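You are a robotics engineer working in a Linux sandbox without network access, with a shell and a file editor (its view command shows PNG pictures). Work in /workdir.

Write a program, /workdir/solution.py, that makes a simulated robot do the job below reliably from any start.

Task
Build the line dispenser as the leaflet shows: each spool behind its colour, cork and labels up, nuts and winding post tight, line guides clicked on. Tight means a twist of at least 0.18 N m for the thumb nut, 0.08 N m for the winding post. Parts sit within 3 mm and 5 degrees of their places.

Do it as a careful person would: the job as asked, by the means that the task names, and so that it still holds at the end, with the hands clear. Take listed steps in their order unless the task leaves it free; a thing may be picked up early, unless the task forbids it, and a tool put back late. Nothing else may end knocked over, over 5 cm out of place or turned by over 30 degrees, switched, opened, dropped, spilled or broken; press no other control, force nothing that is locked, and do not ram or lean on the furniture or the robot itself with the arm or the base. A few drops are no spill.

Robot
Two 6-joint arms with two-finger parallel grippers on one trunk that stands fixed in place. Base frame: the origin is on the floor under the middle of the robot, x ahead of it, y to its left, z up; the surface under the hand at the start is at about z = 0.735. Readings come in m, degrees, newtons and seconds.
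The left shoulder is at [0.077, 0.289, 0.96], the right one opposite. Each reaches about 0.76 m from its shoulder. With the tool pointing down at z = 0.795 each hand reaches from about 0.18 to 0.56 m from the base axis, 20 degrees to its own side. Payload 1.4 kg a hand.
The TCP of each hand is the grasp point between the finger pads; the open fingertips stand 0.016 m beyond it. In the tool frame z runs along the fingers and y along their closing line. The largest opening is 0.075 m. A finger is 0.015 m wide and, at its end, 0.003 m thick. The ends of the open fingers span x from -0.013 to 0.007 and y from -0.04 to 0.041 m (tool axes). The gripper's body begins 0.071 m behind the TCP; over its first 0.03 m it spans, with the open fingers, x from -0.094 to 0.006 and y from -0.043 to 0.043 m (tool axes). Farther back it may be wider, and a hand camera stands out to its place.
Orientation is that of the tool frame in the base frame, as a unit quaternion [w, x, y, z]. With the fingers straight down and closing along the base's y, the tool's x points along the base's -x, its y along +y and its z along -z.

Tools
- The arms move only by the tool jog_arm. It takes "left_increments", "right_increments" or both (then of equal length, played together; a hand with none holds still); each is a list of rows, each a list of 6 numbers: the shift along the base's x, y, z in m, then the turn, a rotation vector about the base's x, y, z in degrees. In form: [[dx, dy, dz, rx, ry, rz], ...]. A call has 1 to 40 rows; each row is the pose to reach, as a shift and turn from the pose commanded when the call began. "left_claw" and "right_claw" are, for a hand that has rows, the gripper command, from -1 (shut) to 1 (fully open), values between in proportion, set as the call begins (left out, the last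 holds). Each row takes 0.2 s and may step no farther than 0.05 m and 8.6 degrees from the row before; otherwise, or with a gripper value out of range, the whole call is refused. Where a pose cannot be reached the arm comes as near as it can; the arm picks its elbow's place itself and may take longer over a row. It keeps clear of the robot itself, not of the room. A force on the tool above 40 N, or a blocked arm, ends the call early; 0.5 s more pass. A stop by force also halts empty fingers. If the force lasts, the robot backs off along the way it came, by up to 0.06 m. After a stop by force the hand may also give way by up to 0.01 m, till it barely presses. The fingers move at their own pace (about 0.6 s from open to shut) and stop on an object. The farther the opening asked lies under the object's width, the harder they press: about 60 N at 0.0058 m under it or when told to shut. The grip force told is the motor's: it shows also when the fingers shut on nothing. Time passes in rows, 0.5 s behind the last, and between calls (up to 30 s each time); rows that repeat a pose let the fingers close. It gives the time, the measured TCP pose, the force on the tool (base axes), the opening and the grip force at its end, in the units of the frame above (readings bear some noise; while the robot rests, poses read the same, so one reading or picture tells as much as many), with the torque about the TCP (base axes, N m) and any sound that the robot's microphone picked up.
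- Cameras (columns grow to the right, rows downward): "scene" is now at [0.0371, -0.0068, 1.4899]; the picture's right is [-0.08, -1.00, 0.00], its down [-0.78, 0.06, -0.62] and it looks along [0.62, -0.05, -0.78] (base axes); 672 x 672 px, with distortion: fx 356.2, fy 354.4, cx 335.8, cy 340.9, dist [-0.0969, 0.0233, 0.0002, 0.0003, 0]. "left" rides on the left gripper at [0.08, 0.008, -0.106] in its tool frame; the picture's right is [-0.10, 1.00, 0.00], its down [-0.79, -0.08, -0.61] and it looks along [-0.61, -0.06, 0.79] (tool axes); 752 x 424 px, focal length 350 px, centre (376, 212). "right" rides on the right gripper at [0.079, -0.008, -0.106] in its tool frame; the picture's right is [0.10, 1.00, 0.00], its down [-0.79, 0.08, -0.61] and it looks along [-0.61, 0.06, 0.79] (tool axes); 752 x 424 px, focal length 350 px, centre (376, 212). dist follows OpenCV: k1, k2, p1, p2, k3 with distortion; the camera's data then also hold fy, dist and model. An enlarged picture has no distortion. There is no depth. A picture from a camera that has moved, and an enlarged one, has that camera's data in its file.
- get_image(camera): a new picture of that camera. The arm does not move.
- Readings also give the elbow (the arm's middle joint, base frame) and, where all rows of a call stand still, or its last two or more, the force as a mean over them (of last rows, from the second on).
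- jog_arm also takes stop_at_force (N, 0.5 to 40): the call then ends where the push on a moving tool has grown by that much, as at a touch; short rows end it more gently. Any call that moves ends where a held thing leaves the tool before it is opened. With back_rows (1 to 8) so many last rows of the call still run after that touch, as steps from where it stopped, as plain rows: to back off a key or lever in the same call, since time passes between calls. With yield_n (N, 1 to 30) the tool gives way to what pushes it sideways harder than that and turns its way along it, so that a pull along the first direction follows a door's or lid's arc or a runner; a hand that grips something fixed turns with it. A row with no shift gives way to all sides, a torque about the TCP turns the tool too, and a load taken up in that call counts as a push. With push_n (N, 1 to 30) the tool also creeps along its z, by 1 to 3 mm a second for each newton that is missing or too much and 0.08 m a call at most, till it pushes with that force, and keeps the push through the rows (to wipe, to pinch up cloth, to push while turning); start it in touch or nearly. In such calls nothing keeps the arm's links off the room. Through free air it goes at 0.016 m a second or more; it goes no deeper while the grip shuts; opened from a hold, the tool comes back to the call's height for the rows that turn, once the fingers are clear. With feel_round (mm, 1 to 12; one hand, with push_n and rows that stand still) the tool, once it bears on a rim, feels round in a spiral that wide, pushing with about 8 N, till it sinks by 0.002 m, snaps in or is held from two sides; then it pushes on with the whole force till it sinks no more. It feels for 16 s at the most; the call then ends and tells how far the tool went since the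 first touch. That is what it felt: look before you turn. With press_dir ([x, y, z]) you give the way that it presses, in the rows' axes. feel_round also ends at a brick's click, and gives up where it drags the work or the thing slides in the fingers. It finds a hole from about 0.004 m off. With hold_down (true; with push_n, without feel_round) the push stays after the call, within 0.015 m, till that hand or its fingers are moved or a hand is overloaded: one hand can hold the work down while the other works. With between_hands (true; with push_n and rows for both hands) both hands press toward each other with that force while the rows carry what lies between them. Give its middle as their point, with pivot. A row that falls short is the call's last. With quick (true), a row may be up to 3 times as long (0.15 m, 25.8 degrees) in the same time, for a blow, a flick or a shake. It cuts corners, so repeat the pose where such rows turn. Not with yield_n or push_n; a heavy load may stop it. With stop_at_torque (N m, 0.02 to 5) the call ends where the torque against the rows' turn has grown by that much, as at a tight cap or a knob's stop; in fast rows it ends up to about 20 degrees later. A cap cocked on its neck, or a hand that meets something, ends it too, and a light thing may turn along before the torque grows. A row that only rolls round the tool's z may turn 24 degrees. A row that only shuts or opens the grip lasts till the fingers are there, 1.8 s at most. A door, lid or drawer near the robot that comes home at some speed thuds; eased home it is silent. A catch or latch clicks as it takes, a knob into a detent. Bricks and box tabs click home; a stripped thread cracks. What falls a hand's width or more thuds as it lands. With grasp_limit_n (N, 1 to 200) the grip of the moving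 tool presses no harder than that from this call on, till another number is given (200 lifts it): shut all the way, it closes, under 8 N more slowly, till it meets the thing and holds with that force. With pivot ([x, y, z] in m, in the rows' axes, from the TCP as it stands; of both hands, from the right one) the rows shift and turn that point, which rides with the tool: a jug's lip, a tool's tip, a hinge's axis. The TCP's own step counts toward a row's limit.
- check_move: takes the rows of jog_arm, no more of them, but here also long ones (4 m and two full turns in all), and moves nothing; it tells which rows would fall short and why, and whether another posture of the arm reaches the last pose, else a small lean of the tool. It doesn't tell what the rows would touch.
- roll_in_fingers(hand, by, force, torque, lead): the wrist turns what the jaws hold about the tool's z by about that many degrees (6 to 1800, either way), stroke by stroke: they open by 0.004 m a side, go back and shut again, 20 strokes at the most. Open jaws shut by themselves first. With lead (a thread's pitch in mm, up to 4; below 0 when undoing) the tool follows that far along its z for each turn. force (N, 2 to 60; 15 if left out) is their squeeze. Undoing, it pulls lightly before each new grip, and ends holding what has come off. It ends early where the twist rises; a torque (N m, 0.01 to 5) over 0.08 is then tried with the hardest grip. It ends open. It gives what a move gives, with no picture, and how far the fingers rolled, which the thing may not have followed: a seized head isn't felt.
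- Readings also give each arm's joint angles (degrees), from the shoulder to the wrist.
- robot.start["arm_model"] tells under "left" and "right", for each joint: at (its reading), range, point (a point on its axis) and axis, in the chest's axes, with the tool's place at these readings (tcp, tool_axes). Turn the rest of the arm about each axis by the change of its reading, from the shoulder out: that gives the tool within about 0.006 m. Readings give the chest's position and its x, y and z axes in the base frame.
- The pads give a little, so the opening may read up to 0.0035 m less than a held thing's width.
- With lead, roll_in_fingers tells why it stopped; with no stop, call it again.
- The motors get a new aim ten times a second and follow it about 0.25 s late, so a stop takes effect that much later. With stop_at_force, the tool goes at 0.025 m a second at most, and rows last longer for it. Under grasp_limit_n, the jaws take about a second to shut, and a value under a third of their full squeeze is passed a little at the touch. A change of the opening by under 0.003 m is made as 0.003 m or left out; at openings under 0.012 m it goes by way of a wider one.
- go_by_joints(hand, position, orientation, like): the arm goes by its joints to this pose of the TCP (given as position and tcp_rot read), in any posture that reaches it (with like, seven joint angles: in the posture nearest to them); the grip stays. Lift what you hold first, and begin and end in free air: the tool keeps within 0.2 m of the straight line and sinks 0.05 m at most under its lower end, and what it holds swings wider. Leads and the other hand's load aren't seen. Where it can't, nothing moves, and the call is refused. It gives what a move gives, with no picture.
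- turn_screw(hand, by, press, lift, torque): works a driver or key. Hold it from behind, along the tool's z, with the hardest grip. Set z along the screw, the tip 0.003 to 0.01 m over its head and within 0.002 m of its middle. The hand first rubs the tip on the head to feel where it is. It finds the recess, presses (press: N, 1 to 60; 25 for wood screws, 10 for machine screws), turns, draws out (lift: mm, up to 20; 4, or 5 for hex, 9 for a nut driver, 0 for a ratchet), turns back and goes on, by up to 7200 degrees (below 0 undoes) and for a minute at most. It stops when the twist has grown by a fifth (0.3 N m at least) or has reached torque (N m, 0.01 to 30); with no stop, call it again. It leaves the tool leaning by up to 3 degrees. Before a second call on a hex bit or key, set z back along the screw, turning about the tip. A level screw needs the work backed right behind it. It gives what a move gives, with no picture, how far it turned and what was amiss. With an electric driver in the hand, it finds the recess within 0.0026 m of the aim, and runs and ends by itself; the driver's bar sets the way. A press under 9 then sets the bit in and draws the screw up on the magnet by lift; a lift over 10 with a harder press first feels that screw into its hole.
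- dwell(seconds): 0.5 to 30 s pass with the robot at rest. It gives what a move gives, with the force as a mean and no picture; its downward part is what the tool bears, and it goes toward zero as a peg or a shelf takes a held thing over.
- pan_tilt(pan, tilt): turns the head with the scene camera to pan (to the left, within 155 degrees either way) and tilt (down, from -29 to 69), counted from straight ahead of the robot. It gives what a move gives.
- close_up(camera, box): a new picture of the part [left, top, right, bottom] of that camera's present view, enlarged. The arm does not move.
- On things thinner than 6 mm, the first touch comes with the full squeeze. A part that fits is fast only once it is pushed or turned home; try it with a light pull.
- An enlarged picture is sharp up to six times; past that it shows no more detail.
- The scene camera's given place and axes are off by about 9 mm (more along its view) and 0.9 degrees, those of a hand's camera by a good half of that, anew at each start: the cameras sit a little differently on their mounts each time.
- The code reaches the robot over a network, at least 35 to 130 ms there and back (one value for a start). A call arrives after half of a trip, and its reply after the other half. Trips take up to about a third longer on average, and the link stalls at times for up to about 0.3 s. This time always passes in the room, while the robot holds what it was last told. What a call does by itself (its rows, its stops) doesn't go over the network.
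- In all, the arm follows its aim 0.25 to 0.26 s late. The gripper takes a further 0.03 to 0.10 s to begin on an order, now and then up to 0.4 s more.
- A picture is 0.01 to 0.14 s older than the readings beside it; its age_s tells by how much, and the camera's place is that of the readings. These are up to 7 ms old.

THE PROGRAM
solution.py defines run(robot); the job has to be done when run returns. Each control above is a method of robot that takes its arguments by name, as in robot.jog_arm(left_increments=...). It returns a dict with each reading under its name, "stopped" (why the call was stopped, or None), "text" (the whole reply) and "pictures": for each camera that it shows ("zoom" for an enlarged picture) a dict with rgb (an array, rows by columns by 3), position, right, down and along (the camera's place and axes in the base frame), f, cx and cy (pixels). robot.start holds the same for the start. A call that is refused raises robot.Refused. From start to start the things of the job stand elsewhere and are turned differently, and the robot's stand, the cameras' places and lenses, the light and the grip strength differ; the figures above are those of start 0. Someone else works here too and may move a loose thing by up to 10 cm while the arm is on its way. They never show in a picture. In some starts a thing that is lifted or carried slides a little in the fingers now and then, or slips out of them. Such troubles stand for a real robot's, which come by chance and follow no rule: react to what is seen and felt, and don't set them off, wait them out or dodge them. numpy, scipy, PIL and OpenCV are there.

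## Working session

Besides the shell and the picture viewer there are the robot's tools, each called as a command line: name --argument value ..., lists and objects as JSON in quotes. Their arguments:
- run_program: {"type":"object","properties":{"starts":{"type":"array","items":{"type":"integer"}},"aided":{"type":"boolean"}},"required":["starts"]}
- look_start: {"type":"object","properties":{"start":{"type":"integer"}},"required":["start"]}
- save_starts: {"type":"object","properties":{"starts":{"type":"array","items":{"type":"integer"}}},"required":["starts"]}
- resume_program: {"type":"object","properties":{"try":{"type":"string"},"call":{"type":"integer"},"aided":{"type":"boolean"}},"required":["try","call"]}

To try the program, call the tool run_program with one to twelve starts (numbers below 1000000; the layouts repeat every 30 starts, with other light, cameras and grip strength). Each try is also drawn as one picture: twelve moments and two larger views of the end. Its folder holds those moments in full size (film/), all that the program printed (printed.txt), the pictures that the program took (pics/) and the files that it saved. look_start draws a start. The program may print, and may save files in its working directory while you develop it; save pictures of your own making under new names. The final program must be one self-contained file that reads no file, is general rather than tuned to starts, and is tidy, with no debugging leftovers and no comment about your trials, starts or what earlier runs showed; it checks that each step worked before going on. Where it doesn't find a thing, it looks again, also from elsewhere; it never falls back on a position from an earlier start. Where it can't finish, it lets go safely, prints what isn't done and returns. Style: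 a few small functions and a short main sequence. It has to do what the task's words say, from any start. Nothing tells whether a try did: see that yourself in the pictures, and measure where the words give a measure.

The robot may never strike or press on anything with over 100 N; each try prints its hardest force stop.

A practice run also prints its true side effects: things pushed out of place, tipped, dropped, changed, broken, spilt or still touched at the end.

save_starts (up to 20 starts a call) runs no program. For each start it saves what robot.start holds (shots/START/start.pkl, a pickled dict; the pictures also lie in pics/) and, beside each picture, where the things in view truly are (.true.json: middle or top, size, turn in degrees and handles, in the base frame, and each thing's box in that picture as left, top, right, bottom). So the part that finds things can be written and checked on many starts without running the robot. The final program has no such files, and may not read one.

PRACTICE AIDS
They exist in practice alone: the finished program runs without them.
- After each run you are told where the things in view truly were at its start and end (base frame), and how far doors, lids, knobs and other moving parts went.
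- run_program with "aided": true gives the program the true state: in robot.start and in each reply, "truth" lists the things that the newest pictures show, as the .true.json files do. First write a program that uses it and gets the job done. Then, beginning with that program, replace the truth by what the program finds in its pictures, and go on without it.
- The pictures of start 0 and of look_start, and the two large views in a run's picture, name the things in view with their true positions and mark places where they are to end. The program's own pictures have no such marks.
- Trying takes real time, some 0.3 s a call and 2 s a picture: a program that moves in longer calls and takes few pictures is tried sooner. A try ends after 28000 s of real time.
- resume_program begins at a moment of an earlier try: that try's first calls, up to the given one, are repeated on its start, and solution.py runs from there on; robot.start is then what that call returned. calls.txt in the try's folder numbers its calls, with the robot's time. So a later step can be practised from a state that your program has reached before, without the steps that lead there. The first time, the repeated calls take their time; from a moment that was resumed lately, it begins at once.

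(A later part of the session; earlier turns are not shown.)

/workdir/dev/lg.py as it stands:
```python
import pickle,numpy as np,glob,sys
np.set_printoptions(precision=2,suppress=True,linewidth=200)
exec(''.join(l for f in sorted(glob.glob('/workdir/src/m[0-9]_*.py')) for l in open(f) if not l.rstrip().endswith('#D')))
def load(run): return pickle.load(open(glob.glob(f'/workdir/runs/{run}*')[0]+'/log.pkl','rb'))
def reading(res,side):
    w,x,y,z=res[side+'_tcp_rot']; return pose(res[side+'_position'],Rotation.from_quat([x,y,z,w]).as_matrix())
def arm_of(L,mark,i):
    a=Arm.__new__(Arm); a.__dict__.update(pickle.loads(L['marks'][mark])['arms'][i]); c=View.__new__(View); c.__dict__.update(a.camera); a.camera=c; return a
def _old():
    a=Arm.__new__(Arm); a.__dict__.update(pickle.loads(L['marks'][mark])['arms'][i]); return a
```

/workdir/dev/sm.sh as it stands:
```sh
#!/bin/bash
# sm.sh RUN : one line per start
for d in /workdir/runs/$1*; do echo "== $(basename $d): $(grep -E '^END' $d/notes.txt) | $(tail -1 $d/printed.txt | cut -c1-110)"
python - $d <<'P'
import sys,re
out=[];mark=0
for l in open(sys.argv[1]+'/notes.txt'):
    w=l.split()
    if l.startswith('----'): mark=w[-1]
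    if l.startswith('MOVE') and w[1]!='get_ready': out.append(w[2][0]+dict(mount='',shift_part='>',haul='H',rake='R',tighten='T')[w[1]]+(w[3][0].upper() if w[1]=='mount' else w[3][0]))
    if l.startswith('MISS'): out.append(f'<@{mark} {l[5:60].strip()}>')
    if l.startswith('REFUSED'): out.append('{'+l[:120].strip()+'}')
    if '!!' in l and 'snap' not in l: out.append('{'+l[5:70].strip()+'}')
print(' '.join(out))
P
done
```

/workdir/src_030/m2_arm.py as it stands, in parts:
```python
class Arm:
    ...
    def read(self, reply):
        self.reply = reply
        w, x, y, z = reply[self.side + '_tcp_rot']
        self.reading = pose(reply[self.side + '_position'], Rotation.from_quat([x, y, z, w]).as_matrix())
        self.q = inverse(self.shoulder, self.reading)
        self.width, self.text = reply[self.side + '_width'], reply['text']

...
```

run_program --starts '[0,2,6,9,13,22,3,5,11,18,20,29]' --aided true

```text
start 0: the program ran to its end; ended at 719 s after 379 calls; force stops 0; side effects: none; picture: runs/032_start0/film.png
truly, at the start (base frame, m): dispenser base middle [0.594, 0.046, 0.769], turned -77.0 degrees; brake disc middle [0.441, 0.266, 0.74], turned 13.0 degrees; suture spool middle [0.656, 0.267, 0.749], turned -114.0 degrees; brake disc middle [0.447, -0.003, 0.74], turned -73.0 degrees; suture spool middle [0.602, 0.354, 0.749], turned -99.0 degrees; suture spool middle [0.49, 0.338, 0.749], turned -89.0 degrees; thumb nut middle [0.626, -0.243, 0.747], turned -24.0 degrees; line guide middle [0.544, -0.207, 0.755], turned -106.0 degrees; thumb nut middle [0.597, -0.307, 0.747], turned -24.0 degrees; line guide middle [0.523, -0.254, 0.755], turned -126.0 degrees; thumb nut middle [0.569, -0.371, 0.747], turned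 -24.0 degrees; line guide middle [0.501, -0.301, 0.755], turned -109.0 degrees; winding post middle [0.485, -0.35, 0.77], turned -24.0 degrees; fittings tray middle [0.55, -0.291, 0.74], turned -114.0 degrees
truly, at the end (base frame, m): dispenser base middle [0.388, 0.032, 0.769], turned -93.0 degrees; brake disc middle [0.421, 0.122, 0.752], turned 2.0 degrees; suture spool middle [0.656, 0.267, 0.749], turned -114.0 degrees; brake disc middle [0.417, 0.043, 0.752], turned -49.0 degrees; suture spool middle [0.602, 0.354, 0.749], turned -99.0 degrees; brake disc middle [0.57, 0.275, 0.74], turned 177.0 degrees; suture spool middle [0.49, 0.338, 0.749], turned -89.0 degrees; thumb nut middle [0.626, -0.243, 0.747], turned -24.0 degrees; line guide middle [0.544, -0.207, 0.755], turned -106.0 degrees; thumb nut middle [0.597, -0.307, 0.747], turned -24.0 degrees; line guide middle [0.523, -0.254, 0.755], turned -126.0 degrees; thumb nut middle [0.569, -0.371, 0.747], turned -24.0 degrees; line guide middle [0.501, -0.301, 0.755], turned -109.0 degrees; winding post middle [0.485, -0.35, 0.77], turned -24.0 degrees
Stopped: the hand does not come to rest in its place. Not done: brown disc, blue spool, yellow spool, brown spool, blue nut, yellow nut, brown nut, blue guide, yellow guide, brown guide, post

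start 2: the program ran to its end; ended at 591 s after 337 calls; force stops 0; side effects: none; picture: runs/032_start2/film.png
truly, at the start (base frame, m): dispenser base middle [0.465, 0.144, 0.769], turned -178.0 degrees; brake disc middle [0.554, 0.426, 0.74], turned -81.0 degrees; suture spool middle [0.576, 0.32, 0.749], turned -113.0 degrees; brake disc middle [0.686, 0.123, 0.74], turned 43.0 degrees; suture spool middle [0.656, 0.376, 0.749], turned -85.0 degrees; brake disc middle [0.409, 0.259, 0.74], turned 73.0 degrees; suture spool middle [0.473, 0.36, 0.749], turned -48.0 degrees; thumb nut middle [0.61, -0.069, 0.747], turned -25.0 degrees; line guide middle [0.529, -0.032, 0.755], turned -107.0 degrees; thumb nut middle [0.581, -0.133, 0.747], turned -25.0 degrees; line guide middle [0.507, -0.079, 0.755], turned -127.0 degrees; thumb nut middle [0.552, -0.197, 0.747], turned -25.0 degrees; line guide middle [0.485, -0.127, 0.755], turned -110.0 degrees; winding post middle [0.469, -0.175, 0.77], turned -25.0 degrees
truly, at the end (base frame, m): dispenser base middle [0.371, 0.173, 0.769], turned 115.0 degrees; brake disc middle [0.554, 0.426, 0.74], turned -81.0 degrees; suture spool middle [0.576, 0.32, 0.749], turned -113.0 degrees; brake disc middle [0.686, 0.123, 0.74], turned 43.0 degrees; suture spool middle [0.656, 0.376, 0.749], turned -85.0 degrees; brake disc middle [0.384, 0.077, 0.752], turned 49.0 degrees; suture spool middle [0.473, 0.36, 0.749], turned -48.0 degrees; thumb nut middle [0.61, -0.069, 0.747], turned -25.0 degrees; line guide middle [0.529, -0.032, 0.755], turned -107.0 degrees; thumb nut middle [0.581, -0.133, 0.747], turned -25.0 degrees; line guide middle [0.507, -0.079, 0.755], turned -127.0 degrees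; thumb nut middle [0.552, -0.197, 0.747], turned -25.0 degrees; line guide middle [0.485, -0.127, 0.755], turned -110.0 degrees; winding post middle [0.469, -0.175, 0.77], turned -25.0 degrees; tissue box middle [0.257, -0.835, 0.886], turned 176.0 degrees
Stopped: the hand does not come to rest in its place. Not done: yellow disc, brown disc, blue spool, yellow spool, brown spool, blue nut, yellow nut, brown nut, blue guide, yellow guide, brown guide, post

start 6: the program ran to its end; ended at 1003 s after 543 calls; force stops 2, the hardest at 46 N; side effects: none; picture: runs/032_start6/film.png
truly, at the start (base frame, m): dispenser base middle [0.324, -0.022, 0.769], turned -15.0 degrees; brake disc middle [0.589, 0.014, 0.74], turned 147.0 degrees; suture spool middle [0.4, 0.219, 0.749], turned -126.0 degrees; brake disc middle [0.721, 0.393, 0.74], turned 161.0 degrees; suture spool middle [0.593, 0.226, 0.749], turned -124.0 degrees; brake disc middle [0.575, 0.326, 0.74], turned -15.0 degrees; suture spool middle [0.5, 0.285, 0.749], turned -31.0 degrees; thumb nut middle [0.496, -0.279, 0.747], turned -30.0 degrees; line guide middle [0.418, -0.234, 0.755], turned -112.0 degrees; thumb nut middle [0.461, -0.34, 0.747], turned -30.0 degrees; line guide middle [0.392, -0.279, 0.755], turned -132.0 degrees; thumb nut middle [0.426, -0.4, 0.747], turned -30.0 degrees; line guide middle [0.366, -0.324, 0.755], turned -115.0 degrees; winding post middle [0.345, -0.37, 0.77], turned -30.0 degrees; fittings tray middle [0.415, -0.319, 0.74], turned -120.0 degrees
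truly, at the end (base frame, m): dispenser base middle [0.369, 0.016, 0.769], turned -72.0 degrees; brake disc middle [0.392, 0.036, 0.752], turned -180.0 degrees; suture spool middle [0.407, 0.204, 0.749], turned -108.0 degrees; brake disc middle [0.417, -0.04, 0.752], turned 164.0 degrees; suture spool middle [0.593, 0.226, 0.749], turned -124.0 degrees; brake disc middle [0.367, 0.113, 0.752], turned -74.0 degrees; suture spool middle [0.5, 0.285, 0.749], turned -31.0 degrees; thumb nut middle [0.488, -0.292, 0.747], turned -28.0 degrees; line guide middle [0.409, -0.25, 0.755], turned -110.0 degrees; thumb nut middle [0.456, -0.354, 0.747], turned -28.0 degrees; line guide middle [0.385, -0.296, 0.755], turned -130.0 degrees; thumb nut middle [0.423, -0.416, 0.747], turned -28.0 degrees; line guide middle [0.36, -0.342, 0.755], turned -113.0 degrees; winding post middle [0.341, -0.389, 0.77], turned -28.0 degrees; fittings tray middle [0.409, -0.335, 0.74], turned -118.0 degrees
Stopped: the hand does not come to rest in its place. Not done: blue spool, yellow spool, brown spool, blue nut, yellow nut, brown nut, blue guide, yellow guide, brown guide, post

start 9: the program ran to its end; ended at 608 s after 339 calls; force stops 0; side effects: none; picture: runs/032_start9/film.png
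truly, at the start (base frame, m): dispenser base middle [0.497, 0.045, 0.769], turned -88.0 degrees; brake disc middle [0.627, -0.074, 0.74], turned -98.0 degrees; suture spool middle [0.54, 0.329, 0.749], turned -106.0 degrees; brake disc middle [0.547, 0.414, 0.74], turned 177.0 degrees; suture spool middle [0.583, 0.241, 0.749], turned -64.0 degrees; brake disc middle [0.665, 0.056, 0.74], turned -173.0 degrees; suture spool middle [0.41, 0.252, 0.749], turned -52.0 degrees; thumb nut middle [0.496, -0.213, 0.747], turned 3.0 degrees; line guide middle [0.406, -0.217, 0.755], turned -79.0 degrees; thumb nut middle [0.499, -0.283, 0.747], turned 3.0 degrees; line guide middle [0.408, -0.269, 0.755], turned -99.0 degrees; thumb nut middle [0.502, -0.353, 0.747], turned 3.0 degrees; line guide middle [0.411, -0.321, 0.755], turned -82.0 degrees; winding post middle [0.418, -0.372, 0.77], turned 3.0 degrees; fittings tray middle [0.449, -0.29, 0.74], turned -87.0 degrees
truly, at the end (base frame, m): dispenser base middle [0.38, 0.002, 0.769], turned -75.0 degrees; brake disc middle [0.486, 0.139, 0.74], turned -53.0 degrees; suture spool middle [0.54, 0.329, 0.749], turned -106.0 degrees; brake disc middle [0.383, 0.098, 0.752], turned 79.0 degrees; suture spool middle [0.583, 0.241, 0.749], turned -64.0 degrees; brake disc middle [0.665, 0.056, 0.74], turned -173.0 degrees; suture spool middle [0.41, 0.252, 0.749], turned -52.0 degrees; thumb nut middle [0.496, -0.213, 0.747], turned 3.0 degrees; line guide middle [0.406, -0.217, 0.755], turned -79.0 degrees; thumb nut middle [0.499, -0.283, 0.747], turned 3.0 degrees; line guide middle [0.408, -0.269, 0.755], turned -99.0 degrees; thumb nut middle [0.502, -0.353, 0.747], turned 3.0 degrees; line guide middle [0.411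, -0.321, 0.755], turned -82.0 degrees; winding post middle [0.418, -0.372, 0.77], turned 3.0 degrees; fittings tray middle [0.449, -0.29, 0.74], turned -87.0 degrees
Stopped: the hand does not come to rest in its place. Not done: yellow disc, brown disc, blue spool, yellow spool, brown spool, blue nut, yellow nut, brown nut, blue guide, yellow guide, brown guide, post

start 13: the program ran to its end; ended at 958 s after 487 calls; force stops 1, the hardest at 40 N; side effects: none; picture: runs/032_start13/film.png
truly, at the start (base frame, m): dispenser base middle [0.394, -0.179, 0.769], turned -174.0 degrees; brake disc middle [0.629, -0.106, 0.74], turned -113.0 degrees; suture spool middle [0.546, 0.152, 0.749], turned -110.0 degrees; brake disc middle [0.625, 0.192, 0.74], turned -111.0 degrees; suture spool middle [0.658, 0.032, 0.749], turned -99.0 degrees; brake disc middle [0.611, -0.264, 0.74], turned -104.0 degrees; suture spool middle [0.417, 0.019, 0.749], turned -32.0 degrees; thumb nut middle [0.57, -0.495, 0.747], turned -34.0 degrees; line guide middle [0.495, -0.445, 0.755], turned -116.0 degrees; thumb nut middle [0.531, -0.554, 0.747], turned -34.0 degrees; line guide middle [0.466, -0.489, 0.755], turned -136.0 degrees; thumb nut middle [0.492, -0.612, 0.747], turned -34.0 degrees; line guide middle [0.437, -0.532, 0.755], turned -119.0 degrees; winding post middle [0.413, -0.577, 0.77], turned -34.0 degrees; fittings tray middle [0.486, -0.53, 0.74], turned -124.0 degrees
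truly, at the end (base frame, m): dispenser base middle [0.377, -0.029, 0.769], turned -97.0 degrees; brake disc middle [0.397, -0.1, 0.752], turned -88.0 degrees; suture spool middle [0.534, 0.155, 0.749], turned -112.0 degrees; brake disc middle [0.406, -0.02, 0.752], turned -161.0 degrees; suture spool middle [0.658, 0.032, 0.749], turned -99.0 degrees; brake disc middle [0.415, 0.059, 0.752], turned 29.0 degrees; suture spool middle [0.459, 0.195, 0.749], turned -8.0 degrees; thumb nut middle [0.57, -0.495, 0.747], turned -34.0 degrees; line guide middle [0.495, -0.445, 0.755], turned -116.0 degrees; thumb nut middle [0.531, -0.554, 0.747], turned -34.0 degrees; line guide middle [0.466, -0.489, 0.755], turned -136.0 degrees; thumb nut middle [0.492, -0.612, 0.747], turned -34.0 degrees; line guide middle [0.437, -0.532, 0.755], turned -119.0 degrees; winding post middle [0.413, -0.577, 0.77], turned -34.0 degrees; fittings tray middle [0.486, -0.53, 0.74], turned -124.0 degrees; cap tray middle [0.485, 0.825, 0.739], turned -90.0 degrees
Stopped: the hand does not come to rest in its place. Not done: blue spool, yellow spool, brown spool, blue nut, yellow nut, brown nut, blue guide, yellow guide, brown guide, post

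start 22: the program ran to its end; ended at 555 s after 313 calls; force stops 0; side effects: none; picture: runs/032_start22/film.png
truly, at the start (base frame, m): dispenser base middle [0.386, 0.122, 0.769], turned 25.0 degrees; brake disc middle [0.425, 0.339, 0.74], turned -98.0 degrees; suture spool middle [0.595, 0.456, 0.749], turned -134.0 degrees; brake disc middle [0.549, 0.317, 0.74], turned 121.0 degrees; suture spool middle [0.768, 0.453, 0.749], turned -60.0 degrees; brake disc middle [0.629, 0.293, 0.74], turned -59.0 degrees; suture spool middle [0.495, 0.436, 0.749], turned -79.0 degrees; thumb nut middle [0.501, -0.082, 0.747], turned 27.0 degrees; line guide middle [0.421, -0.123, 0.755], turned -55.0 degrees; thumb nut middle [0.533, -0.144, 0.747], turned 27.0 degrees; line guide middle [0.445, -0.169, 0.755], turned -75.0 degrees; thumb nut middle [0.565, -0.206, 0.747], turned 27.0 degrees; line guide middle [0.468, -0.215, 0.755], turned -58.0 degrees; winding post middle [0.496, -0.258, 0.77], turned 27.0 degrees; fittings tray middle [0.491, -0.171, 0.74], turned -63.0 degrees
truly, at the end (base frame, m): dispenser base middle [0.363, 0.066, 0.769], turned 63.0 degrees; brake disc middle [0.296, -0.003, 0.752], turned -152.0 degrees; suture spool middle [0.595, 0.456, 0.749], turned -134.0 degrees; brake disc middle [0.549, 0.317, 0.74], turned 121.0 degrees; suture spool middle [0.768, 0.453, 0.749], turned -60.0 degrees; brake disc middle [0.629, 0.293, 0.74], turned -59.0 degrees; suture spool middle [0.495, 0.436, 0.749], turned -79.0 degrees; thumb nut middle [0.501, -0.082, 0.747], turned 27.0 degrees; line guide middle [0.421, -0.123, 0.755], turned -55.0 degrees; thumb nut middle [0.533, -0.144, 0.747], turned 27.0 degrees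; line guide middle [0.445, -0.169, 0.755], turned -75.0 degrees; thumb nut middle [0.565, -0.206, 0.747], turned 27.0 degrees; line guide middle [0.468, -0.215, 0.755], turned -58.0 degrees; winding post middle [0.496, -0.258, 0.77], turned 27.0 degrees; fittings tray middle [0.491, -0.171, 0.74], turned -63.0 degrees; tissue box middle [0.257, -0.835, 0.886], turned 176.0 degrees
Stopped: the hand does not come to rest in its place. Not done: yellow disc, brown disc, blue spool, yellow spool, brown spool, blue nut, yellow nut, brown nut, blue guide, yellow guide, brown guide, post

start 3: the program ran to its end; ended at 627 s after 315 calls; force stops 3, the hardest at 43 N; side effects: none; picture: runs/032_start3/film.png
truly, at the start (base frame, m): dispenser base middle [0.46, 0.026, 0.769], turned -114.0 degrees; brake disc middle [0.252, 0.252, 0.74], turned 2.0 degrees; suture spool middle [0.538, 0.291, 0.749], turned -95.0 degrees; brake disc middle [0.66, 0.205, 0.74], turned -21.0 degrees; suture spool middle [0.619, 0.28, 0.749], turned -95.0 degrees; brake disc middle [0.618, 0.067, 0.74], turned 47.0 degrees; suture spool middle [0.447, 0.253, 0.749], turned -56.0 degrees; thumb nut middle [0.492, -0.294, 0.747], turned 11.0 degrees; line guide middle [0.404, -0.311, 0.755], turned -71.0 degrees; thumb nut middle [0.506, -0.363, 0.747], turned 11.0 degrees; line guide middle [0.414, -0.362, 0.755], turned -91.0 degrees; thumb nut middle [0.519, -0.432, 0.747], turned 11.0 degrees; line guide middle [0.424, -0.413, 0.755], turned -74.0 degrees; winding post middle [0.438, -0.462, 0.77], turned 11.0 degrees; fittings tray middle [0.457, -0.377, 0.74], turned -79.0 degrees
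truly, at the end (base frame, m): dispenser base middle [0.377, -0.019, 0.769], turned -89.0 degrees; brake disc middle [0.403, 0.073, 0.752], turned 82.0 degrees; suture spool middle [0.538, 0.291, 0.749], turned -95.0 degrees; brake disc middle [0.403, 0.073, 0.772], turned -22.0 degrees; suture spool middle [0.619, 0.28, 0.749], turned -95.0 degrees; brake disc middle [0.403, 0.073, 0.762], turned 93.0 degrees; suture spool middle [0.447, 0.253, 0.749], turned -56.0 degrees; thumb nut middle [0.492, -0.294, 0.747], turned 11.0 degrees; line guide middle [0.404, -0.311, 0.755], turned -71.0 degrees; thumb nut middle [0.506, -0.363, 0.747], turned 11.0 degrees; line guide middle [0.414, -0.362, 0.755], turned -91.0 degrees; thumb nut middle [0.519, -0.432, 0.747], turned 11.0 degrees; line guide middle [0.424, -0.413, 0.755], turned -74.0 degrees; winding post middle [0.438, -0.462, 0.77], turned 11.0 degrees; fittings tray middle [0.457, -0.377, 0.74], turned -79.0 degrees
Stopped: it is not to be seen. Not done: blue disc, yellow disc, brown disc, blue spool, yellow spool, brown spool, blue nut, yellow nut, brown nut, blue guide, yellow guide, brown guide, post

start 5: the program ran to its end; ended at 981 s after 520 calls; force stops 0; side effects: none; picture: runs/032_start5/film.png
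truly, at the start (base frame, m): dispenser base middle [0.496, 0.098, 0.769], turned -8.0 degrees; brake disc middle [0.685, 0.177, 0.74], turned 51.0 degrees; suture spool middle [0.593, 0.314, 0.749], turned -95.0 degrees; brake disc middle [0.715, 0.035, 0.74], turned -137.0 degrees; suture spool middle [0.783, 0.314, 0.749], turned -57.0 degrees; brake disc middle [0.512, -0.09, 0.74], turned 43.0 degrees; suture spool middle [0.453, 0.234, 0.749], turned -75.0 degrees; thumb nut middle [0.575, -0.242, 0.747], turned 28.0 degrees; line guide middle [0.495, -0.285, 0.755], turned -54.0 degrees; thumb nut middle [0.608, -0.304, 0.747], turned 28.0 degrees; line guide middle [0.52, -0.331, 0.755], turned -74.0 degrees; thumb nut middle [0.641, -0.366, 0.747], turned 28.0 degrees; line guide middle [0.545, -0.376, 0.755], turned -57.0 degrees; winding post middle [0.573, -0.419, 0.77], turned 28.0 degrees; fittings tray middle [0.566, -0.332, 0.74], turned -62.0 degrees
truly, at the end (base frame, m): dispenser base middle [0.401, -0.073, 0.769], turned -59.0 degrees; brake disc middle [0.418, -0.048, 0.752], turned -48.0 degrees; suture spool middle [0.529, 0.36, 0.749], turned -126.0 degrees; brake disc middle [0.26, 0.116, 0.74], turned 162.0 degrees; suture spool middle [0.783, 0.314, 0.749], turned -57.0 degrees; brake disc middle [0.377, 0.02, 0.752], turned -41.0 degrees; suture spool middle [0.453, 0.234, 0.749], turned -75.0 degrees; thumb nut middle [0.575, -0.242, 0.747], turned 28.0 degrees; line guide middle [0.495, -0.285, 0.755], turned -54.0 degrees; thumb nut middle [0.608, -0.304, 0.747], turned 28.0 degrees; line guide middle [0.52, -0.331, 0.755], turned -74.0 degrees; thumb nut middle [0.641, -0.366, 0.747], turned 28.0 degrees; line guide middle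 [0.545, -0.376, 0.755], turned -57.0 degrees; winding post middle [0.573, -0.419, 0.77], turned 28.0 degrees; fittings tray middle [0.566, -0.332, 0.74], turned -62.0 degrees
Stopped: the hand does not come to rest in its place. Not done: brown disc, blue spool, yellow spool, brown spool, blue nut, yellow nut, brown nut, blue guide, yellow guide, brown guide, post

start 11: the program ran to its end; ended at 815 s after 418 calls; force stops 0; side effects: none; picture: runs/032_start11/film.png
truly, at the start (base frame, m): dispenser base middle [0.587, 0.024, 0.769], turned -110.0 degrees; brake disc middle [0.373, -0.081, 0.74], turned -170.0 degrees; suture spool middle [0.593, 0.235, 0.749], turned -124.0 degrees; brake disc middle [0.438, 0.064, 0.74], turned 86.0 degrees; suture spool middle [0.659, 0.323, 0.749], turned -113.0 degrees; brake disc middle [0.763, 0.232, 0.74], turned -110.0 degrees; suture spool middle [0.484, 0.287, 0.749], turned -24.0 degrees; thumb nut middle [0.555, -0.297, 0.747], turned 4.0 degrees; line guide middle [0.466, -0.304, 0.755], turned -78.0 degrees; thumb nut middle [0.56, -0.367, 0.747], turned 4.0 degrees; line guide middle [0.469, -0.356, 0.755], turned -98.0 degrees; thumb nut middle [0.565, -0.437, 0.747], turned 4.0 degrees; line guide middle [0.473, -0.408, 0.755], turned -81.0 degrees; winding post middle [0.482, -0.458, 0.77], turned 4.0 degrees; fittings tray middle [0.511, -0.376, 0.74], turned -86.0 degrees
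truly, at the end (base frame, m): dispenser base middle [0.408, -0.011, 0.769], turned -96.0 degrees; brake disc middle [0.437, -0.003, 0.752], turned 150.0 degrees; suture spool middle [0.593, 0.235, 0.749], turned -124.0 degrees; brake disc middle [0.446, 0.076, 0.752], turned 102.0 degrees; suture spool middle [0.659, 0.323, 0.749], turned -113.0 degrees; brake disc middle [0.763, 0.232, 0.74], turned -110.0 degrees; suture spool middle [0.484, 0.287, 0.749], turned -24.0 degrees; thumb nut middle [0.555, -0.297, 0.747], turned 4.0 degrees; line guide middle [0.466, -0.304, 0.755], turned -78.0 degrees; thumb nut middle [0.56, -0.367, 0.747], turned 4.0 degrees; line guide middle [0.469, -0.356, 0.755], turned -98.0 degrees; thumb nut middle [0.565, -0.437, 0.747], turned 4.0 degrees; line guide middle [0.473, -0.408, 0.755], turned -81.0 degrees; winding post middle [0.482, -0.458, 0.77], turned 4.0 degrees; fittings tray middle [0.511, -0.376, 0.74], turned -86.0 degrees
Stopped: the hand does not come to rest in its place. Not done: brown disc, blue spool, yellow spool, brown spool, blue nut, yellow nut, brown nut, blue guide, yellow guide, brown guide, post

start 18: the program ran to its end; ended at 610 s after 299 calls; force stops 2, the hardest at 48 N; side effects: none; picture: runs/032_start18/film.png
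truly, at the start (base frame, m): dispenser base middle [0.489, -0.177, 0.769], turned 173.0 degrees; brake disc middle [0.383, -0.016, 0.74], turned 81.0 degrees; suture spool middle [0.572, 0.052, 0.749], turned -89.0 degrees; brake disc middle [0.488, 0.291, 0.74], turned 144.0 degrees; suture spool middle [0.68, 0.183, 0.749], turned -120.0 degrees; brake disc middle [0.718, -0.016, 0.74], turned 105.0 degrees; suture spool middle [0.563, 0.148, 0.749], turned -88.0 degrees; thumb nut middle [0.542, -0.392, 0.747], turned -2.0 degrees; line guide middle [0.452, -0.389, 0.755], turned -84.0 degrees; thumb nut middle [0.54, -0.461, 0.747], turned -2.0 degrees; line guide middle [0.451, -0.441, 0.755], turned -104.0 degrees; thumb nut middle [0.538, -0.531, 0.747], turned -2.0 degrees; line guide middle [0.449, -0.493, 0.755], turned -87.0 degrees; winding post middle [0.453, -0.544, 0.77], turned -2.0 degrees; fittings tray middle [0.49, -0.465, 0.74], turned -92.0 degrees
truly, at the end (base frame, m): dispenser base middle [0.378, -0.172, 0.769], turned 141.0 degrees; brake disc middle [0.432, -0.251, 0.752], turned 46.0 degrees; suture spool middle [0.572, 0.052, 0.749], turned -89.0 degrees; brake disc middle [0.369, -0.201, 0.752], turned 15.0 degrees; suture spool middle [0.68, 0.183, 0.749], turned -120.0 degrees; brake disc middle [0.369, -0.201, 0.762], turned -10.0 degrees; suture spool middle [0.563, 0.148, 0.749], turned -88.0 degrees; thumb nut middle [0.542, -0.392, 0.747], turned -2.0 degrees; line guide middle [0.452, -0.389, 0.755], turned -84.0 degrees; thumb nut middle [0.54, -0.461, 0.747], turned -2.0 degrees; line guide middle [0.451, -0.441, 0.755], turned -104.0 degrees; thumb nut middle [0.538, -0.531, 0.747], turned -2.0 degrees; line guide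 middle [0.449, -0.493, 0.755], turned -87.0 degrees; winding post middle [0.453, -0.544, 0.77], turned -2.0 degrees; fittings tray middle [0.49, -0.465, 0.74], turned -92.0 degrees
Stopped: it is not to be seen. Not done: yellow disc, brown disc, blue spool, yellow spool, brown spool, blue nut, yellow nut, brown nut, blue guide, yellow guide, brown guide, post

start 20: the program ran to its end; ended at 548 s after 299 calls; force stops 0; side effects: none; picture: runs/032_start20/film.png
truly, at the start (base frame, m): dispenser base middle [0.653, 0.091, 0.769], turned -82.0 degrees; brake disc middle [0.795, 0.249, 0.74], turned 159.0 degrees; suture spool middle [0.596, 0.355, 0.749], turned -103.0 degrees; brake disc middle [0.464, 0.013, 0.74], turned 59.0 degrees; suture spool middle [0.692, 0.329, 0.749], turned -92.0 degrees; brake disc middle [0.383, 0.196, 0.74], turned -100.0 degrees; suture spool middle [0.502, 0.3, 0.749], turned -50.0 degrees; thumb nut middle [0.625, -0.218, 0.747], turned -35.0 degrees; line guide middle [0.551, -0.166, 0.755], turned -117.0 degrees; thumb nut middle [0.585, -0.275, 0.747], turned -35.0 degrees; line guide middle [0.521, -0.209, 0.755], turned -137.0 degrees; thumb nut middle [0.545, -0.333, 0.747], turned -35.0 degrees; line guide middle [0.492, -0.252, 0.755], turned -120.0 degrees; winding post middle [0.466, -0.296, 0.77], turned -35.0 degrees; fittings tray middle [0.541, -0.251, 0.74], turned -125.0 degrees
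truly, at the end (base frame, m): dispenser base middle [0.312, 0.075, 0.769], turned -57.0 degrees; brake disc middle [0.795, 0.249, 0.74], turned 159.0 degrees; suture spool middle [0.596, 0.355, 0.749], turned -103.0 degrees; brake disc middle [0.314, -0.227, 0.74], turned 39.0 degrees; suture spool middle [0.692, 0.329, 0.749], turned -92.0 degrees; brake disc middle [0.376, 0.286, 0.74], turned -70.0 degrees; suture spool middle [0.502, 0.3, 0.749], turned -50.0 degrees; thumb nut middle [0.625, -0.218, 0.747], turned -35.0 degrees; line guide middle [0.551, -0.166, 0.755], turned -117.0 degrees; thumb nut middle [0.585, -0.275, 0.747], turned -35.0 degrees; line guide middle [0.521, -0.209, 0.755], turned -137.0 degrees; thumb nut middle [0.545, -0.333, 0.747], turned -35.0 degrees; line guide middle [0.492, -0.252, 0.755], turned -120.0 degrees; winding post middle [0.466, -0.296, 0.77], turned -35.0 degrees
Stopped: the base is not where it was. Not done: blue disc, yellow disc, brown disc, blue spool, yellow spool, brown spool, blue nut, yellow nut, brown nut, blue guide, yellow guide, brown guide, post

start 29: the program ran to its end; ended at 746 s after 414 calls; force stops 3, the hardest at 40 N; side effects: none; picture: runs/032_start29/film.png
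truly, at the start (base frame, m): dispenser base middle [0.601, -0.072, 0.769], turned -92.0 degrees; brake disc middle [0.473, -0.075, 0.74], turned 176.0 degrees; suture spool middle [0.463, 0.149, 0.749], turned -101.0 degrees; brake disc middle [0.413, 0.063, 0.74], turned 45.0 degrees; suture spool middle [0.608, 0.244, 0.749], turned -78.0 degrees; brake disc middle [0.486, 0.053, 0.74], turned -158.0 degrees; suture spool middle [0.518, 0.296, 0.749], turned -46.0 degrees; thumb nut middle [0.461, -0.206, 0.747], turned -1.0 degrees; line guide middle [0.371, -0.204, 0.755], turned -83.0 degrees; thumb nut middle [0.46, -0.276, 0.747], turned -1.0 degrees; line guide middle [0.37, -0.256, 0.755], turned -103.0 degrees; thumb nut middle [0.459, -0.346, 0.747], turned -1.0 degrees; line guide middle [0.37, -0.308, 0.755], turned -86.0 degrees; winding post middle [0.374, -0.359, 0.77], turned -1.0 degrees; fittings tray middle [0.41, -0.28, 0.74], turned -91.0 degrees
truly, at the end (base frame, m): dispenser base middle [0.377, 0.107, 0.769], turned -86.0 degrees; brake disc middle [0.4, 0.2, 0.772], turned -87.0 degrees; suture spool middle [0.462, 0.402, 0.749], turned -67.0 degrees; brake disc middle [0.4, 0.2, 0.752], turned 65.0 degrees; suture spool middle [0.608, 0.244, 0.749], turned -78.0 degrees; brake disc middle [0.4, 0.2, 0.762], turned 153.0 degrees; suture spool middle [0.518, 0.296, 0.749], turned -46.0 degrees; thumb nut middle [0.46, -0.206, 0.747], turned -1.0 degrees; line guide middle [0.37, -0.204, 0.755], turned -83.0 degrees; thumb nut middle [0.459, -0.276, 0.747], turned -1.0 degrees; line guide middle [0.37, -0.256, 0.755], turned -103.0 degrees; thumb nut middle [0.459, -0.345, 0.747], turned -1.0 degrees; line guide middle [0.369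, -0.308, 0.755], turned -86.0 degrees; winding post middle [0.373, -0.36, 0.77], turned -1.0 degrees; fittings tray middle [0.409, -0.28, 0.74], turned -91.0 degrees
Stopped: it is not to be seen. Not done: blue disc, yellow disc, brown disc, blue spool, yellow spool, brown spool, blue nut, yellow nut, brown nut, blue guide, yellow guide, brown guide, post
```

```bash
cd /workdir; awk '/MOVE mount/{c++} c==1||c==2' runs/032_start9/notes.txt | cut -c1-150 | head -50; grep -h "felt" runs/032_start3/notes.txt runs/032_start29/notes.txt runs/032_start0/notes.txt| cut -c1-150
```

```text
MOVE mount left disc  [548. 412.] 78 tilt 0 disc blue [-92.  28.] 64
disc score 0.85 like 0.85 88 [-0.18  0.4   0.49] moved [-1.78  3.78 -2.  ] [-0.56  0.04  0.04]
disc score 0.68 like 0.62 88 [-0.55  0.44  0.51] moved [-0.43  0.85 -0.6 ] [-0.77  0.04  0.05]
  off [-1.39 -0.19 -3.1 ] [-0.04  0.5  -0.19]
  creep [-1.39 -0.19 19.4 ]
  creep [1.21 0.   1.4 ]
  creep [1.21 0.   1.4 ]
  creep [1.21 0.   1.4 ]
shut 0.0367 [-0.41 -1.45 -1.1 ]
  !! 66 stopped in row 1 (left hand): the held thing left the tool; the commanded pose is now the measured one
down [546.31 417.25 740.11] T [0.546, 0.413, 0.74] tilt 0
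MISS stopped in row 1 (left hand): the held thing left the tool; the commanded pose is now the measured one
---- mark 82
SCENE -0.59 [381.   0.] -76.0 13 of 13 offset [  3.64 -17.81   0.  ] t=126.9 call=85 pics=25
MOVE mount left disc  [546. 411.] 78 tilt 0 disc blue [-92.  28.] 64
disc score 0.9 like 0.89 92 [-0.19  0.41  0.5 ] moved [-2.12  4.03  1.94] [-0.   -0.18 -0.02]
disc score 0.68 like 0.63 91 [-0.51  0.44  0.52] moved [-0.1   1.12 -2.16] [-0.78  0.45 -0.05]
  off [ 0.92 -1.11  0.92] [ 0.06 -0.16  0.02]
  creep [ 0.92 -1.11 23.42]
  creep [ 0.82 -0.81 -0.48]
  creep [ 0.82 -0.81 -0.48]
  creep [ 0.82 -0.81 -0.48]
shut 0.0365 [ 0.76 -0.3   2.38]
base 183 [373.21  -2.24] -78.25 lean [-0.16  2.32] sag -3.01
disc score 0.75 like 0.59 91 [-0.7   0.47  0.55] moved [-0.08 -0.1   0.01] [0.35 0.76 0.  ]
held [-2.78 -0.11 16.1 ] w 0.0365 T [0.386, 0.098, 0.825] tilt 1
base 181 [374.3   -2.16] -77.94 lean [0.17 2.2 ] sag -1.65
  off [ 0.32 -0.82  0.65] [ 0.3  -0.08 -0.42]
lined T-est [-0.76 -0.43  0.35] tilt 0 yaw -26.0
  felt h 2.19 [ -1.07  -3.12 -52.4 ] 21 False 
base 158 [373.07  -4.79] -78.2 lean [0.39 1.91] sag 1.19
disc score 0.53 like 0.34 94 [-0.78  0.43  0.53] moved [ 0.25 -0.61 -0.03] [ 0.11  0.17 -0.  ]
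sits [ 0.65  0.12 -0.03] T-est [-0.6  -0.37  0.03] tilt 0 yaw -26.0
---- mark 107
SCENE -0.59 [381.   3.] -76.0 12 of 12 offset [  2.53 -15.23   0.  ] t=185.9 call=110 pics=34
MOVE shift_part right disc  [625. -71.] 22 tilt 32 to [480. 140.]
disc score 0.84 like 0.82 82 [-0.35  0.45  0.53] moved [ 5.37 -4.24  3.13] [ 0.12 -0.17  0.  ]
disc score 0.77 like 0.73 102 [-0.5   0.4   0.49] moved [-2.04  2.09 -0.13] [-0.66 -0.31  0.01]
  off [ 3.67 -2.61  2.13] [-0.44  0.09 -0.58]
disc score 0.8 like 0.76 101 [-0.5   0.39  0.49] moved [-0.45 -0.1  -0.47] [-0.65 -0.31 -1.66]
  off [-1.   -1.71 -2.4 ] [-0.21  0.33  1.42]
  creep [-1.   -1.71 20.1 ]
  creep [-2.2  -2.59 -1.53]
  creep [ 1.5  -0.82  0.85]
  creep [ 1.5  -0.82  0.85]
shut 0.0362 [-1.51 -1.42 -0.18]
down [483.59 138.56 737.96] T [0.485, 0.136, 0.74] tilt 1
---- mark 130
SCENE -0.59 [381.   3.] -76.0 12 of 12 offset [  3.97 -16.36   0.  ] t=231.2 call=133 pics=40
  felt h 47.23 [-1.98  0.26 -9.21] 4 False : it sank and bears again, or is held from two sides; the comm
  felt h 54.33 [-2.8  -2.2  -1.34] 18 False 
  felt h 46.37 [-1.21 -2.16 -8.9 ] 18 False 
  felt h 48.11 [-1.6  1.1 -9.5] 5 False : it sank and bears again, or is held from two sides; the comm
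  felt h 35.1 [ -3.56  -2.37 -21.61] 14 False : it sank and bears again, or is held from two sides; the comm
  felt h 51.1 [-1.96 -2.08 -5.11] 18 False 
  felt h -0.0346 [ -1.11  -0.87 -57.18] 21 False 
  felt h 9.55 [ -0.35  -2.71 -45.92] 20 False 
  felt h 17.66 [ -1.12  -3.95 -37.63] 20 False 
  felt h 0.16 [ -1.61   0.1  -55.9 ] 21 False 
  felt h 7.76 [ -0.59  -1.8  -48.6 ] 20 False 
  felt h 19.19 [ -0.38  -0.8  -36.8 ] 20 False 
  felt h 0.0586 [ -2.43  -3.3  -55.9 ] 21 False 
  felt h 54.24 [ 1.39 -2.81 -3.79] 18 False 
  felt h -1.68 [ -1.13   0.81 -58.81] 21 False 
```

```bash
cd /workdir; sh dev/sm.sh 032 | sed 's/the hand does not come to rest in its place/NOREST/g; s/stopped in row//g; s/ hand)//g' | grep -v "^==" | cut -c1-420; awk '/MOVE mount/{c++} c==3' runs/032_start9/notes.txt | cut -c1-150 | grep -v creep | head -32; cd dev;  python - <<'E'
exec(open('/workdir/dev/lg.py').read())
L=load('032_start9')
for n,name,kw,res,p in L['log']:
    if 63<=n<=69: print(n,name,kw,res.get('time'),res.get('left_position'),res.get('left_width'),res.get('left_grip_force'))
E
```

```text
r>d lHs rHs lD rD lD <@170 NOREST> lD <@196 NOREST> lD <@222 NOREST> lD <@248 NOREST> lD <@274 NOREST> lD <@300 NOREST> lD <@326 NOREST> lD <@352 NOREST>
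r>d <@29 the disc is not where it was> r>d {55  7 (right: the held thing left the tool; t} <@41  7 (right: the held thing left the> l>d lHs r>d lHs lD rD lHs <@210 NOREST> lHs <@236 NOREST> rHs <@262 NOREST> lHs <@288 NOREST> rHs <@314 NOREST> lHs <@340 NOREST> lHs <@366 NOREST> lHs <@391 NOREST>
l>s rHs lHs lHs r>d rD l>d lD r>d {224  3 (right: the force on the tool passed i} <@215  3 (right: the force on the tool pa> r>d rD lS <@278 NOREST> lS <@304 NOREST> lS <@330 NOREST> lS <@356 NOREST> lS <@382 NOREST> lS <@408 NOREST> lS <@434 NOREST> lS <@460 NOREST>
rHs rD l>d rD <@104 NOREST> rD <@130 NOREST> rD {163  6 (right: the force on the tool passed i} <@156  6 (right: the force on the tool pa> rD {192  4 (right: the force on the tool passed i} <@168  4 (right: the force on the tool pa> rRd r>d {235  9 (right: the held thing left the tool;} <@221  9 (right: the held thing left the> r>d rD <@262 the disc does not sit in its place> <@294 it is not to be seen> <@297 it is n
l>d lHs lHs lD lD <@128 NOREST> lD <@154 NOREST> lD <@180 NOREST> lD <@206 NOREST> lD <@232 NOREST> lD <@258 NOREST> lD <@284 NOREST> lD <@310 NOREST>
l>d {42  6 (left: the held thing left the tool; th} <@29  6 (left: the held thing left the t> l>d l>d lHs lHs lHs r>d <@186 the disc is not where it was> r>d <@199 the disc is not where it was> r>d <@211 the disc is not where it was> r>d <@223 the disc is not where it was> r>d <@235 the disc is not where it was> r>d <@247 the disc is not where it was> r>d rHs <@286 the base is not where it was>
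rHs rHs lD lD <@104 NOREST> lD <@130 NOREST> lD <@156 NOREST> lD <@182 NOREST> lD <@208 NOREST> lD <@234 NOREST> lD <@260 NOREST> lD <@286 NOREST>
l>d l>d l>d l>s r>d l>d rHs {182  1 (right: the arm was blocked; the comma} <@161  1 (right: the arm was blocked; the> l>s lHs lHs l>d lHs lD {338  3 (left: the force on the tool passed it} <@310  3 (left: the force on the tool pas> lD {372  3 (left: the force on the tool passed it} <@343  3 (left: the force on the tool pas> lD {400  1 (left: the force on the tool passed it} <@377  1 (left: the force on the tool pas>
lHs lD {76  1 (left: it sank and bears again, or is h} <@54 the disc does not go onto its pin> lD {130  1 (left: it sank and bears again, or is} {144  2 (left: the force on the tool passed it} <@110 the disc is not where it was> lD {173  1 (left: it sank and bears again, or is} {192  3 (left: the force on the tool passed it} <@149  3 (left: the force on the tool pas> l>d lD {248  3 (left: the force on the tool passed
r>d lHs rHs rD {131  1 (right: it sank and bears again, or is} <@111 the disc is not where it was> rD l>d <@179 the disc is not where it was> l>d <@191 the disc is not where it was> l>d lD lRd {267 left hand out of reach, approached as far as the arm can: row} <@259 a pose is out of reach> lRd <@267 NOREST> lRd rHs <@317 NOREST> l>d l>d rD <@389 NOREST> rD <@415 NOREST> rD <@441 NOREST> rD <@467 NOREST> rHs <@493 NOR
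rHs lHs rHs lD lHs {155  4 (left: the force on the tool passed it} <@130  4 (left: the force on the tool pas> lHs l>d lD lRd {239  4 (left: the force on the tool passed it} <@233  4 (left: the force on the tool pas> lRd lRd l>d lD <@295 the disc is not where it was> lD lS <@334 NOREST> lS <@360 NOREST> lS <@386 NOREST> lS <@412 NOREST> lS <@438 NOREST> lS <@464 NOREST> lS <@490 NOREST> lS <@516 NOREST>
lHs lD {66  1 (left: the held thing left the tool; th} <@54  1 (left: the held thing left the t> lD r>d lD <@130 NOREST> lD <@156 NOREST> lD <@182 NOREST> lD <@208 NOREST> lD <@234 NOREST> lD <@260 NOREST> lD <@286 NOREST> lD <@312 NOREST>
MOVE mount left disc  [486. 136.] -21 tilt 0 disc yellow [-12.  28.] 57
disc score 0.83 like 0.81 87 [-0.42  0.44  0.51] moved [-0.64 -2.23  4.2 ] [-0.77 -0.48 -0.04]
disc score 0.61 like 0.55 92 [-0.51  0.45  0.55] moved [ 1.45  0.05 -2.55] [-2.12  2.43  0.1 ]
  off [  7.76 -17.58 -16.61] [-0.81 -3.04 -0.21]
disc score 0.58 like 0.53 64 [-0.49  0.45  0.55] moved [0.36 0.82 0.72] [-1.19  0.97  0.52]
  off [  8.01 -17.38 -16.82] [-1.1  -2.76 -0.83]
disc score 0.65 like 0.6 92 [-0.5   0.45  0.55] moved [0.43 1.35 0.26] [-2.7   2.57 -0.03]
  off [  7.87 -16.53 -16.38] [-1.6  -2.9  -0.41]
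disc score 0.65 like 0.57 91 [-0.55  0.46  0.56] moved [-0.45  0.94 -0.09] [ 0.14  0.15 -0.23]
  off [  8.44 -10.28 -25.29] [-0.96 -2.42 -0.41]
disc score 0.64 like 0.57 97 [-0.51  0.45  0.55] moved [ 0.37  0.08 -0.09] [ 0.07  0.02 -0.04]
  off [ 10.75  -8.96 -24.9 ] [-1.11 -3.2  -0.27]
disc score 0.68 like 0.6 95 [-0.54  0.46  0.55] moved [0.18 0.11 0.16] [ 0.34 -0.03  0.02]
  off [  9.47 -10.96 -25.06] [-1.2  -3.07 -0.51]
disc score 0.62 like 0.54 95 [-0.54  0.45  0.55] moved [-0.27 -0.15 -0.01] [ 0.12 -0.11 -0.02]
  off [ 11.34  -8.02 -24.85] [-1.08 -2.97 -0.37]
disc score 0.65 like 0.58 96 [-0.52  0.45  0.56] moved [0.26 0.06 0.06] [ 0.12 -0.09 -0.04]
  off [  8.99  -9.69 -24.91] [-1.01 -2.64 -0.45]
MISS the hand does not come to rest in its place
---- mark 156
SCENE -0.59 [381.   3.] -76.0 12 of 12 offset [  3.97 -16.36   0.  ] t=278.6 call=159 pics=51
63 jog_arm {} 101.2 [0.5466, 0.4147, 0.756] 0.0576 0.2
64 jog_arm {'grasp_limit_n': 25, 'left_claw': -1.0} 103.1 [0.5469, 0.4148, 0.7557] 0.0367 24.8
65 jog_arm {} 105.0 [0.5455, 0.413, 0.7793] 0.0319 0.1
66 jog_arm {} 105.5 [0.5442, 0.4129, 0.7801] 0.0218 0.0
67 jog_arm {} 106.9 [0.5426, 0.4126, 0.7854] 0.0 0.0
68 go_by_joints {'hand': 'left', 'position': [0.5426, 0.4126, 0.7854], 'orientation': [0.014, -0.627, 0.779, 0.004], 'like': [-17.2, 66.3, 0.0, 46.4, 66.0, 91.0, 60.4]} 107.7 [0.5428, 0.4125, 0.7847] 0.0 0.0
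69 jog_arm {} 108.9 [0.5425, 0.4128, 0.779] 0.0 0.0
```

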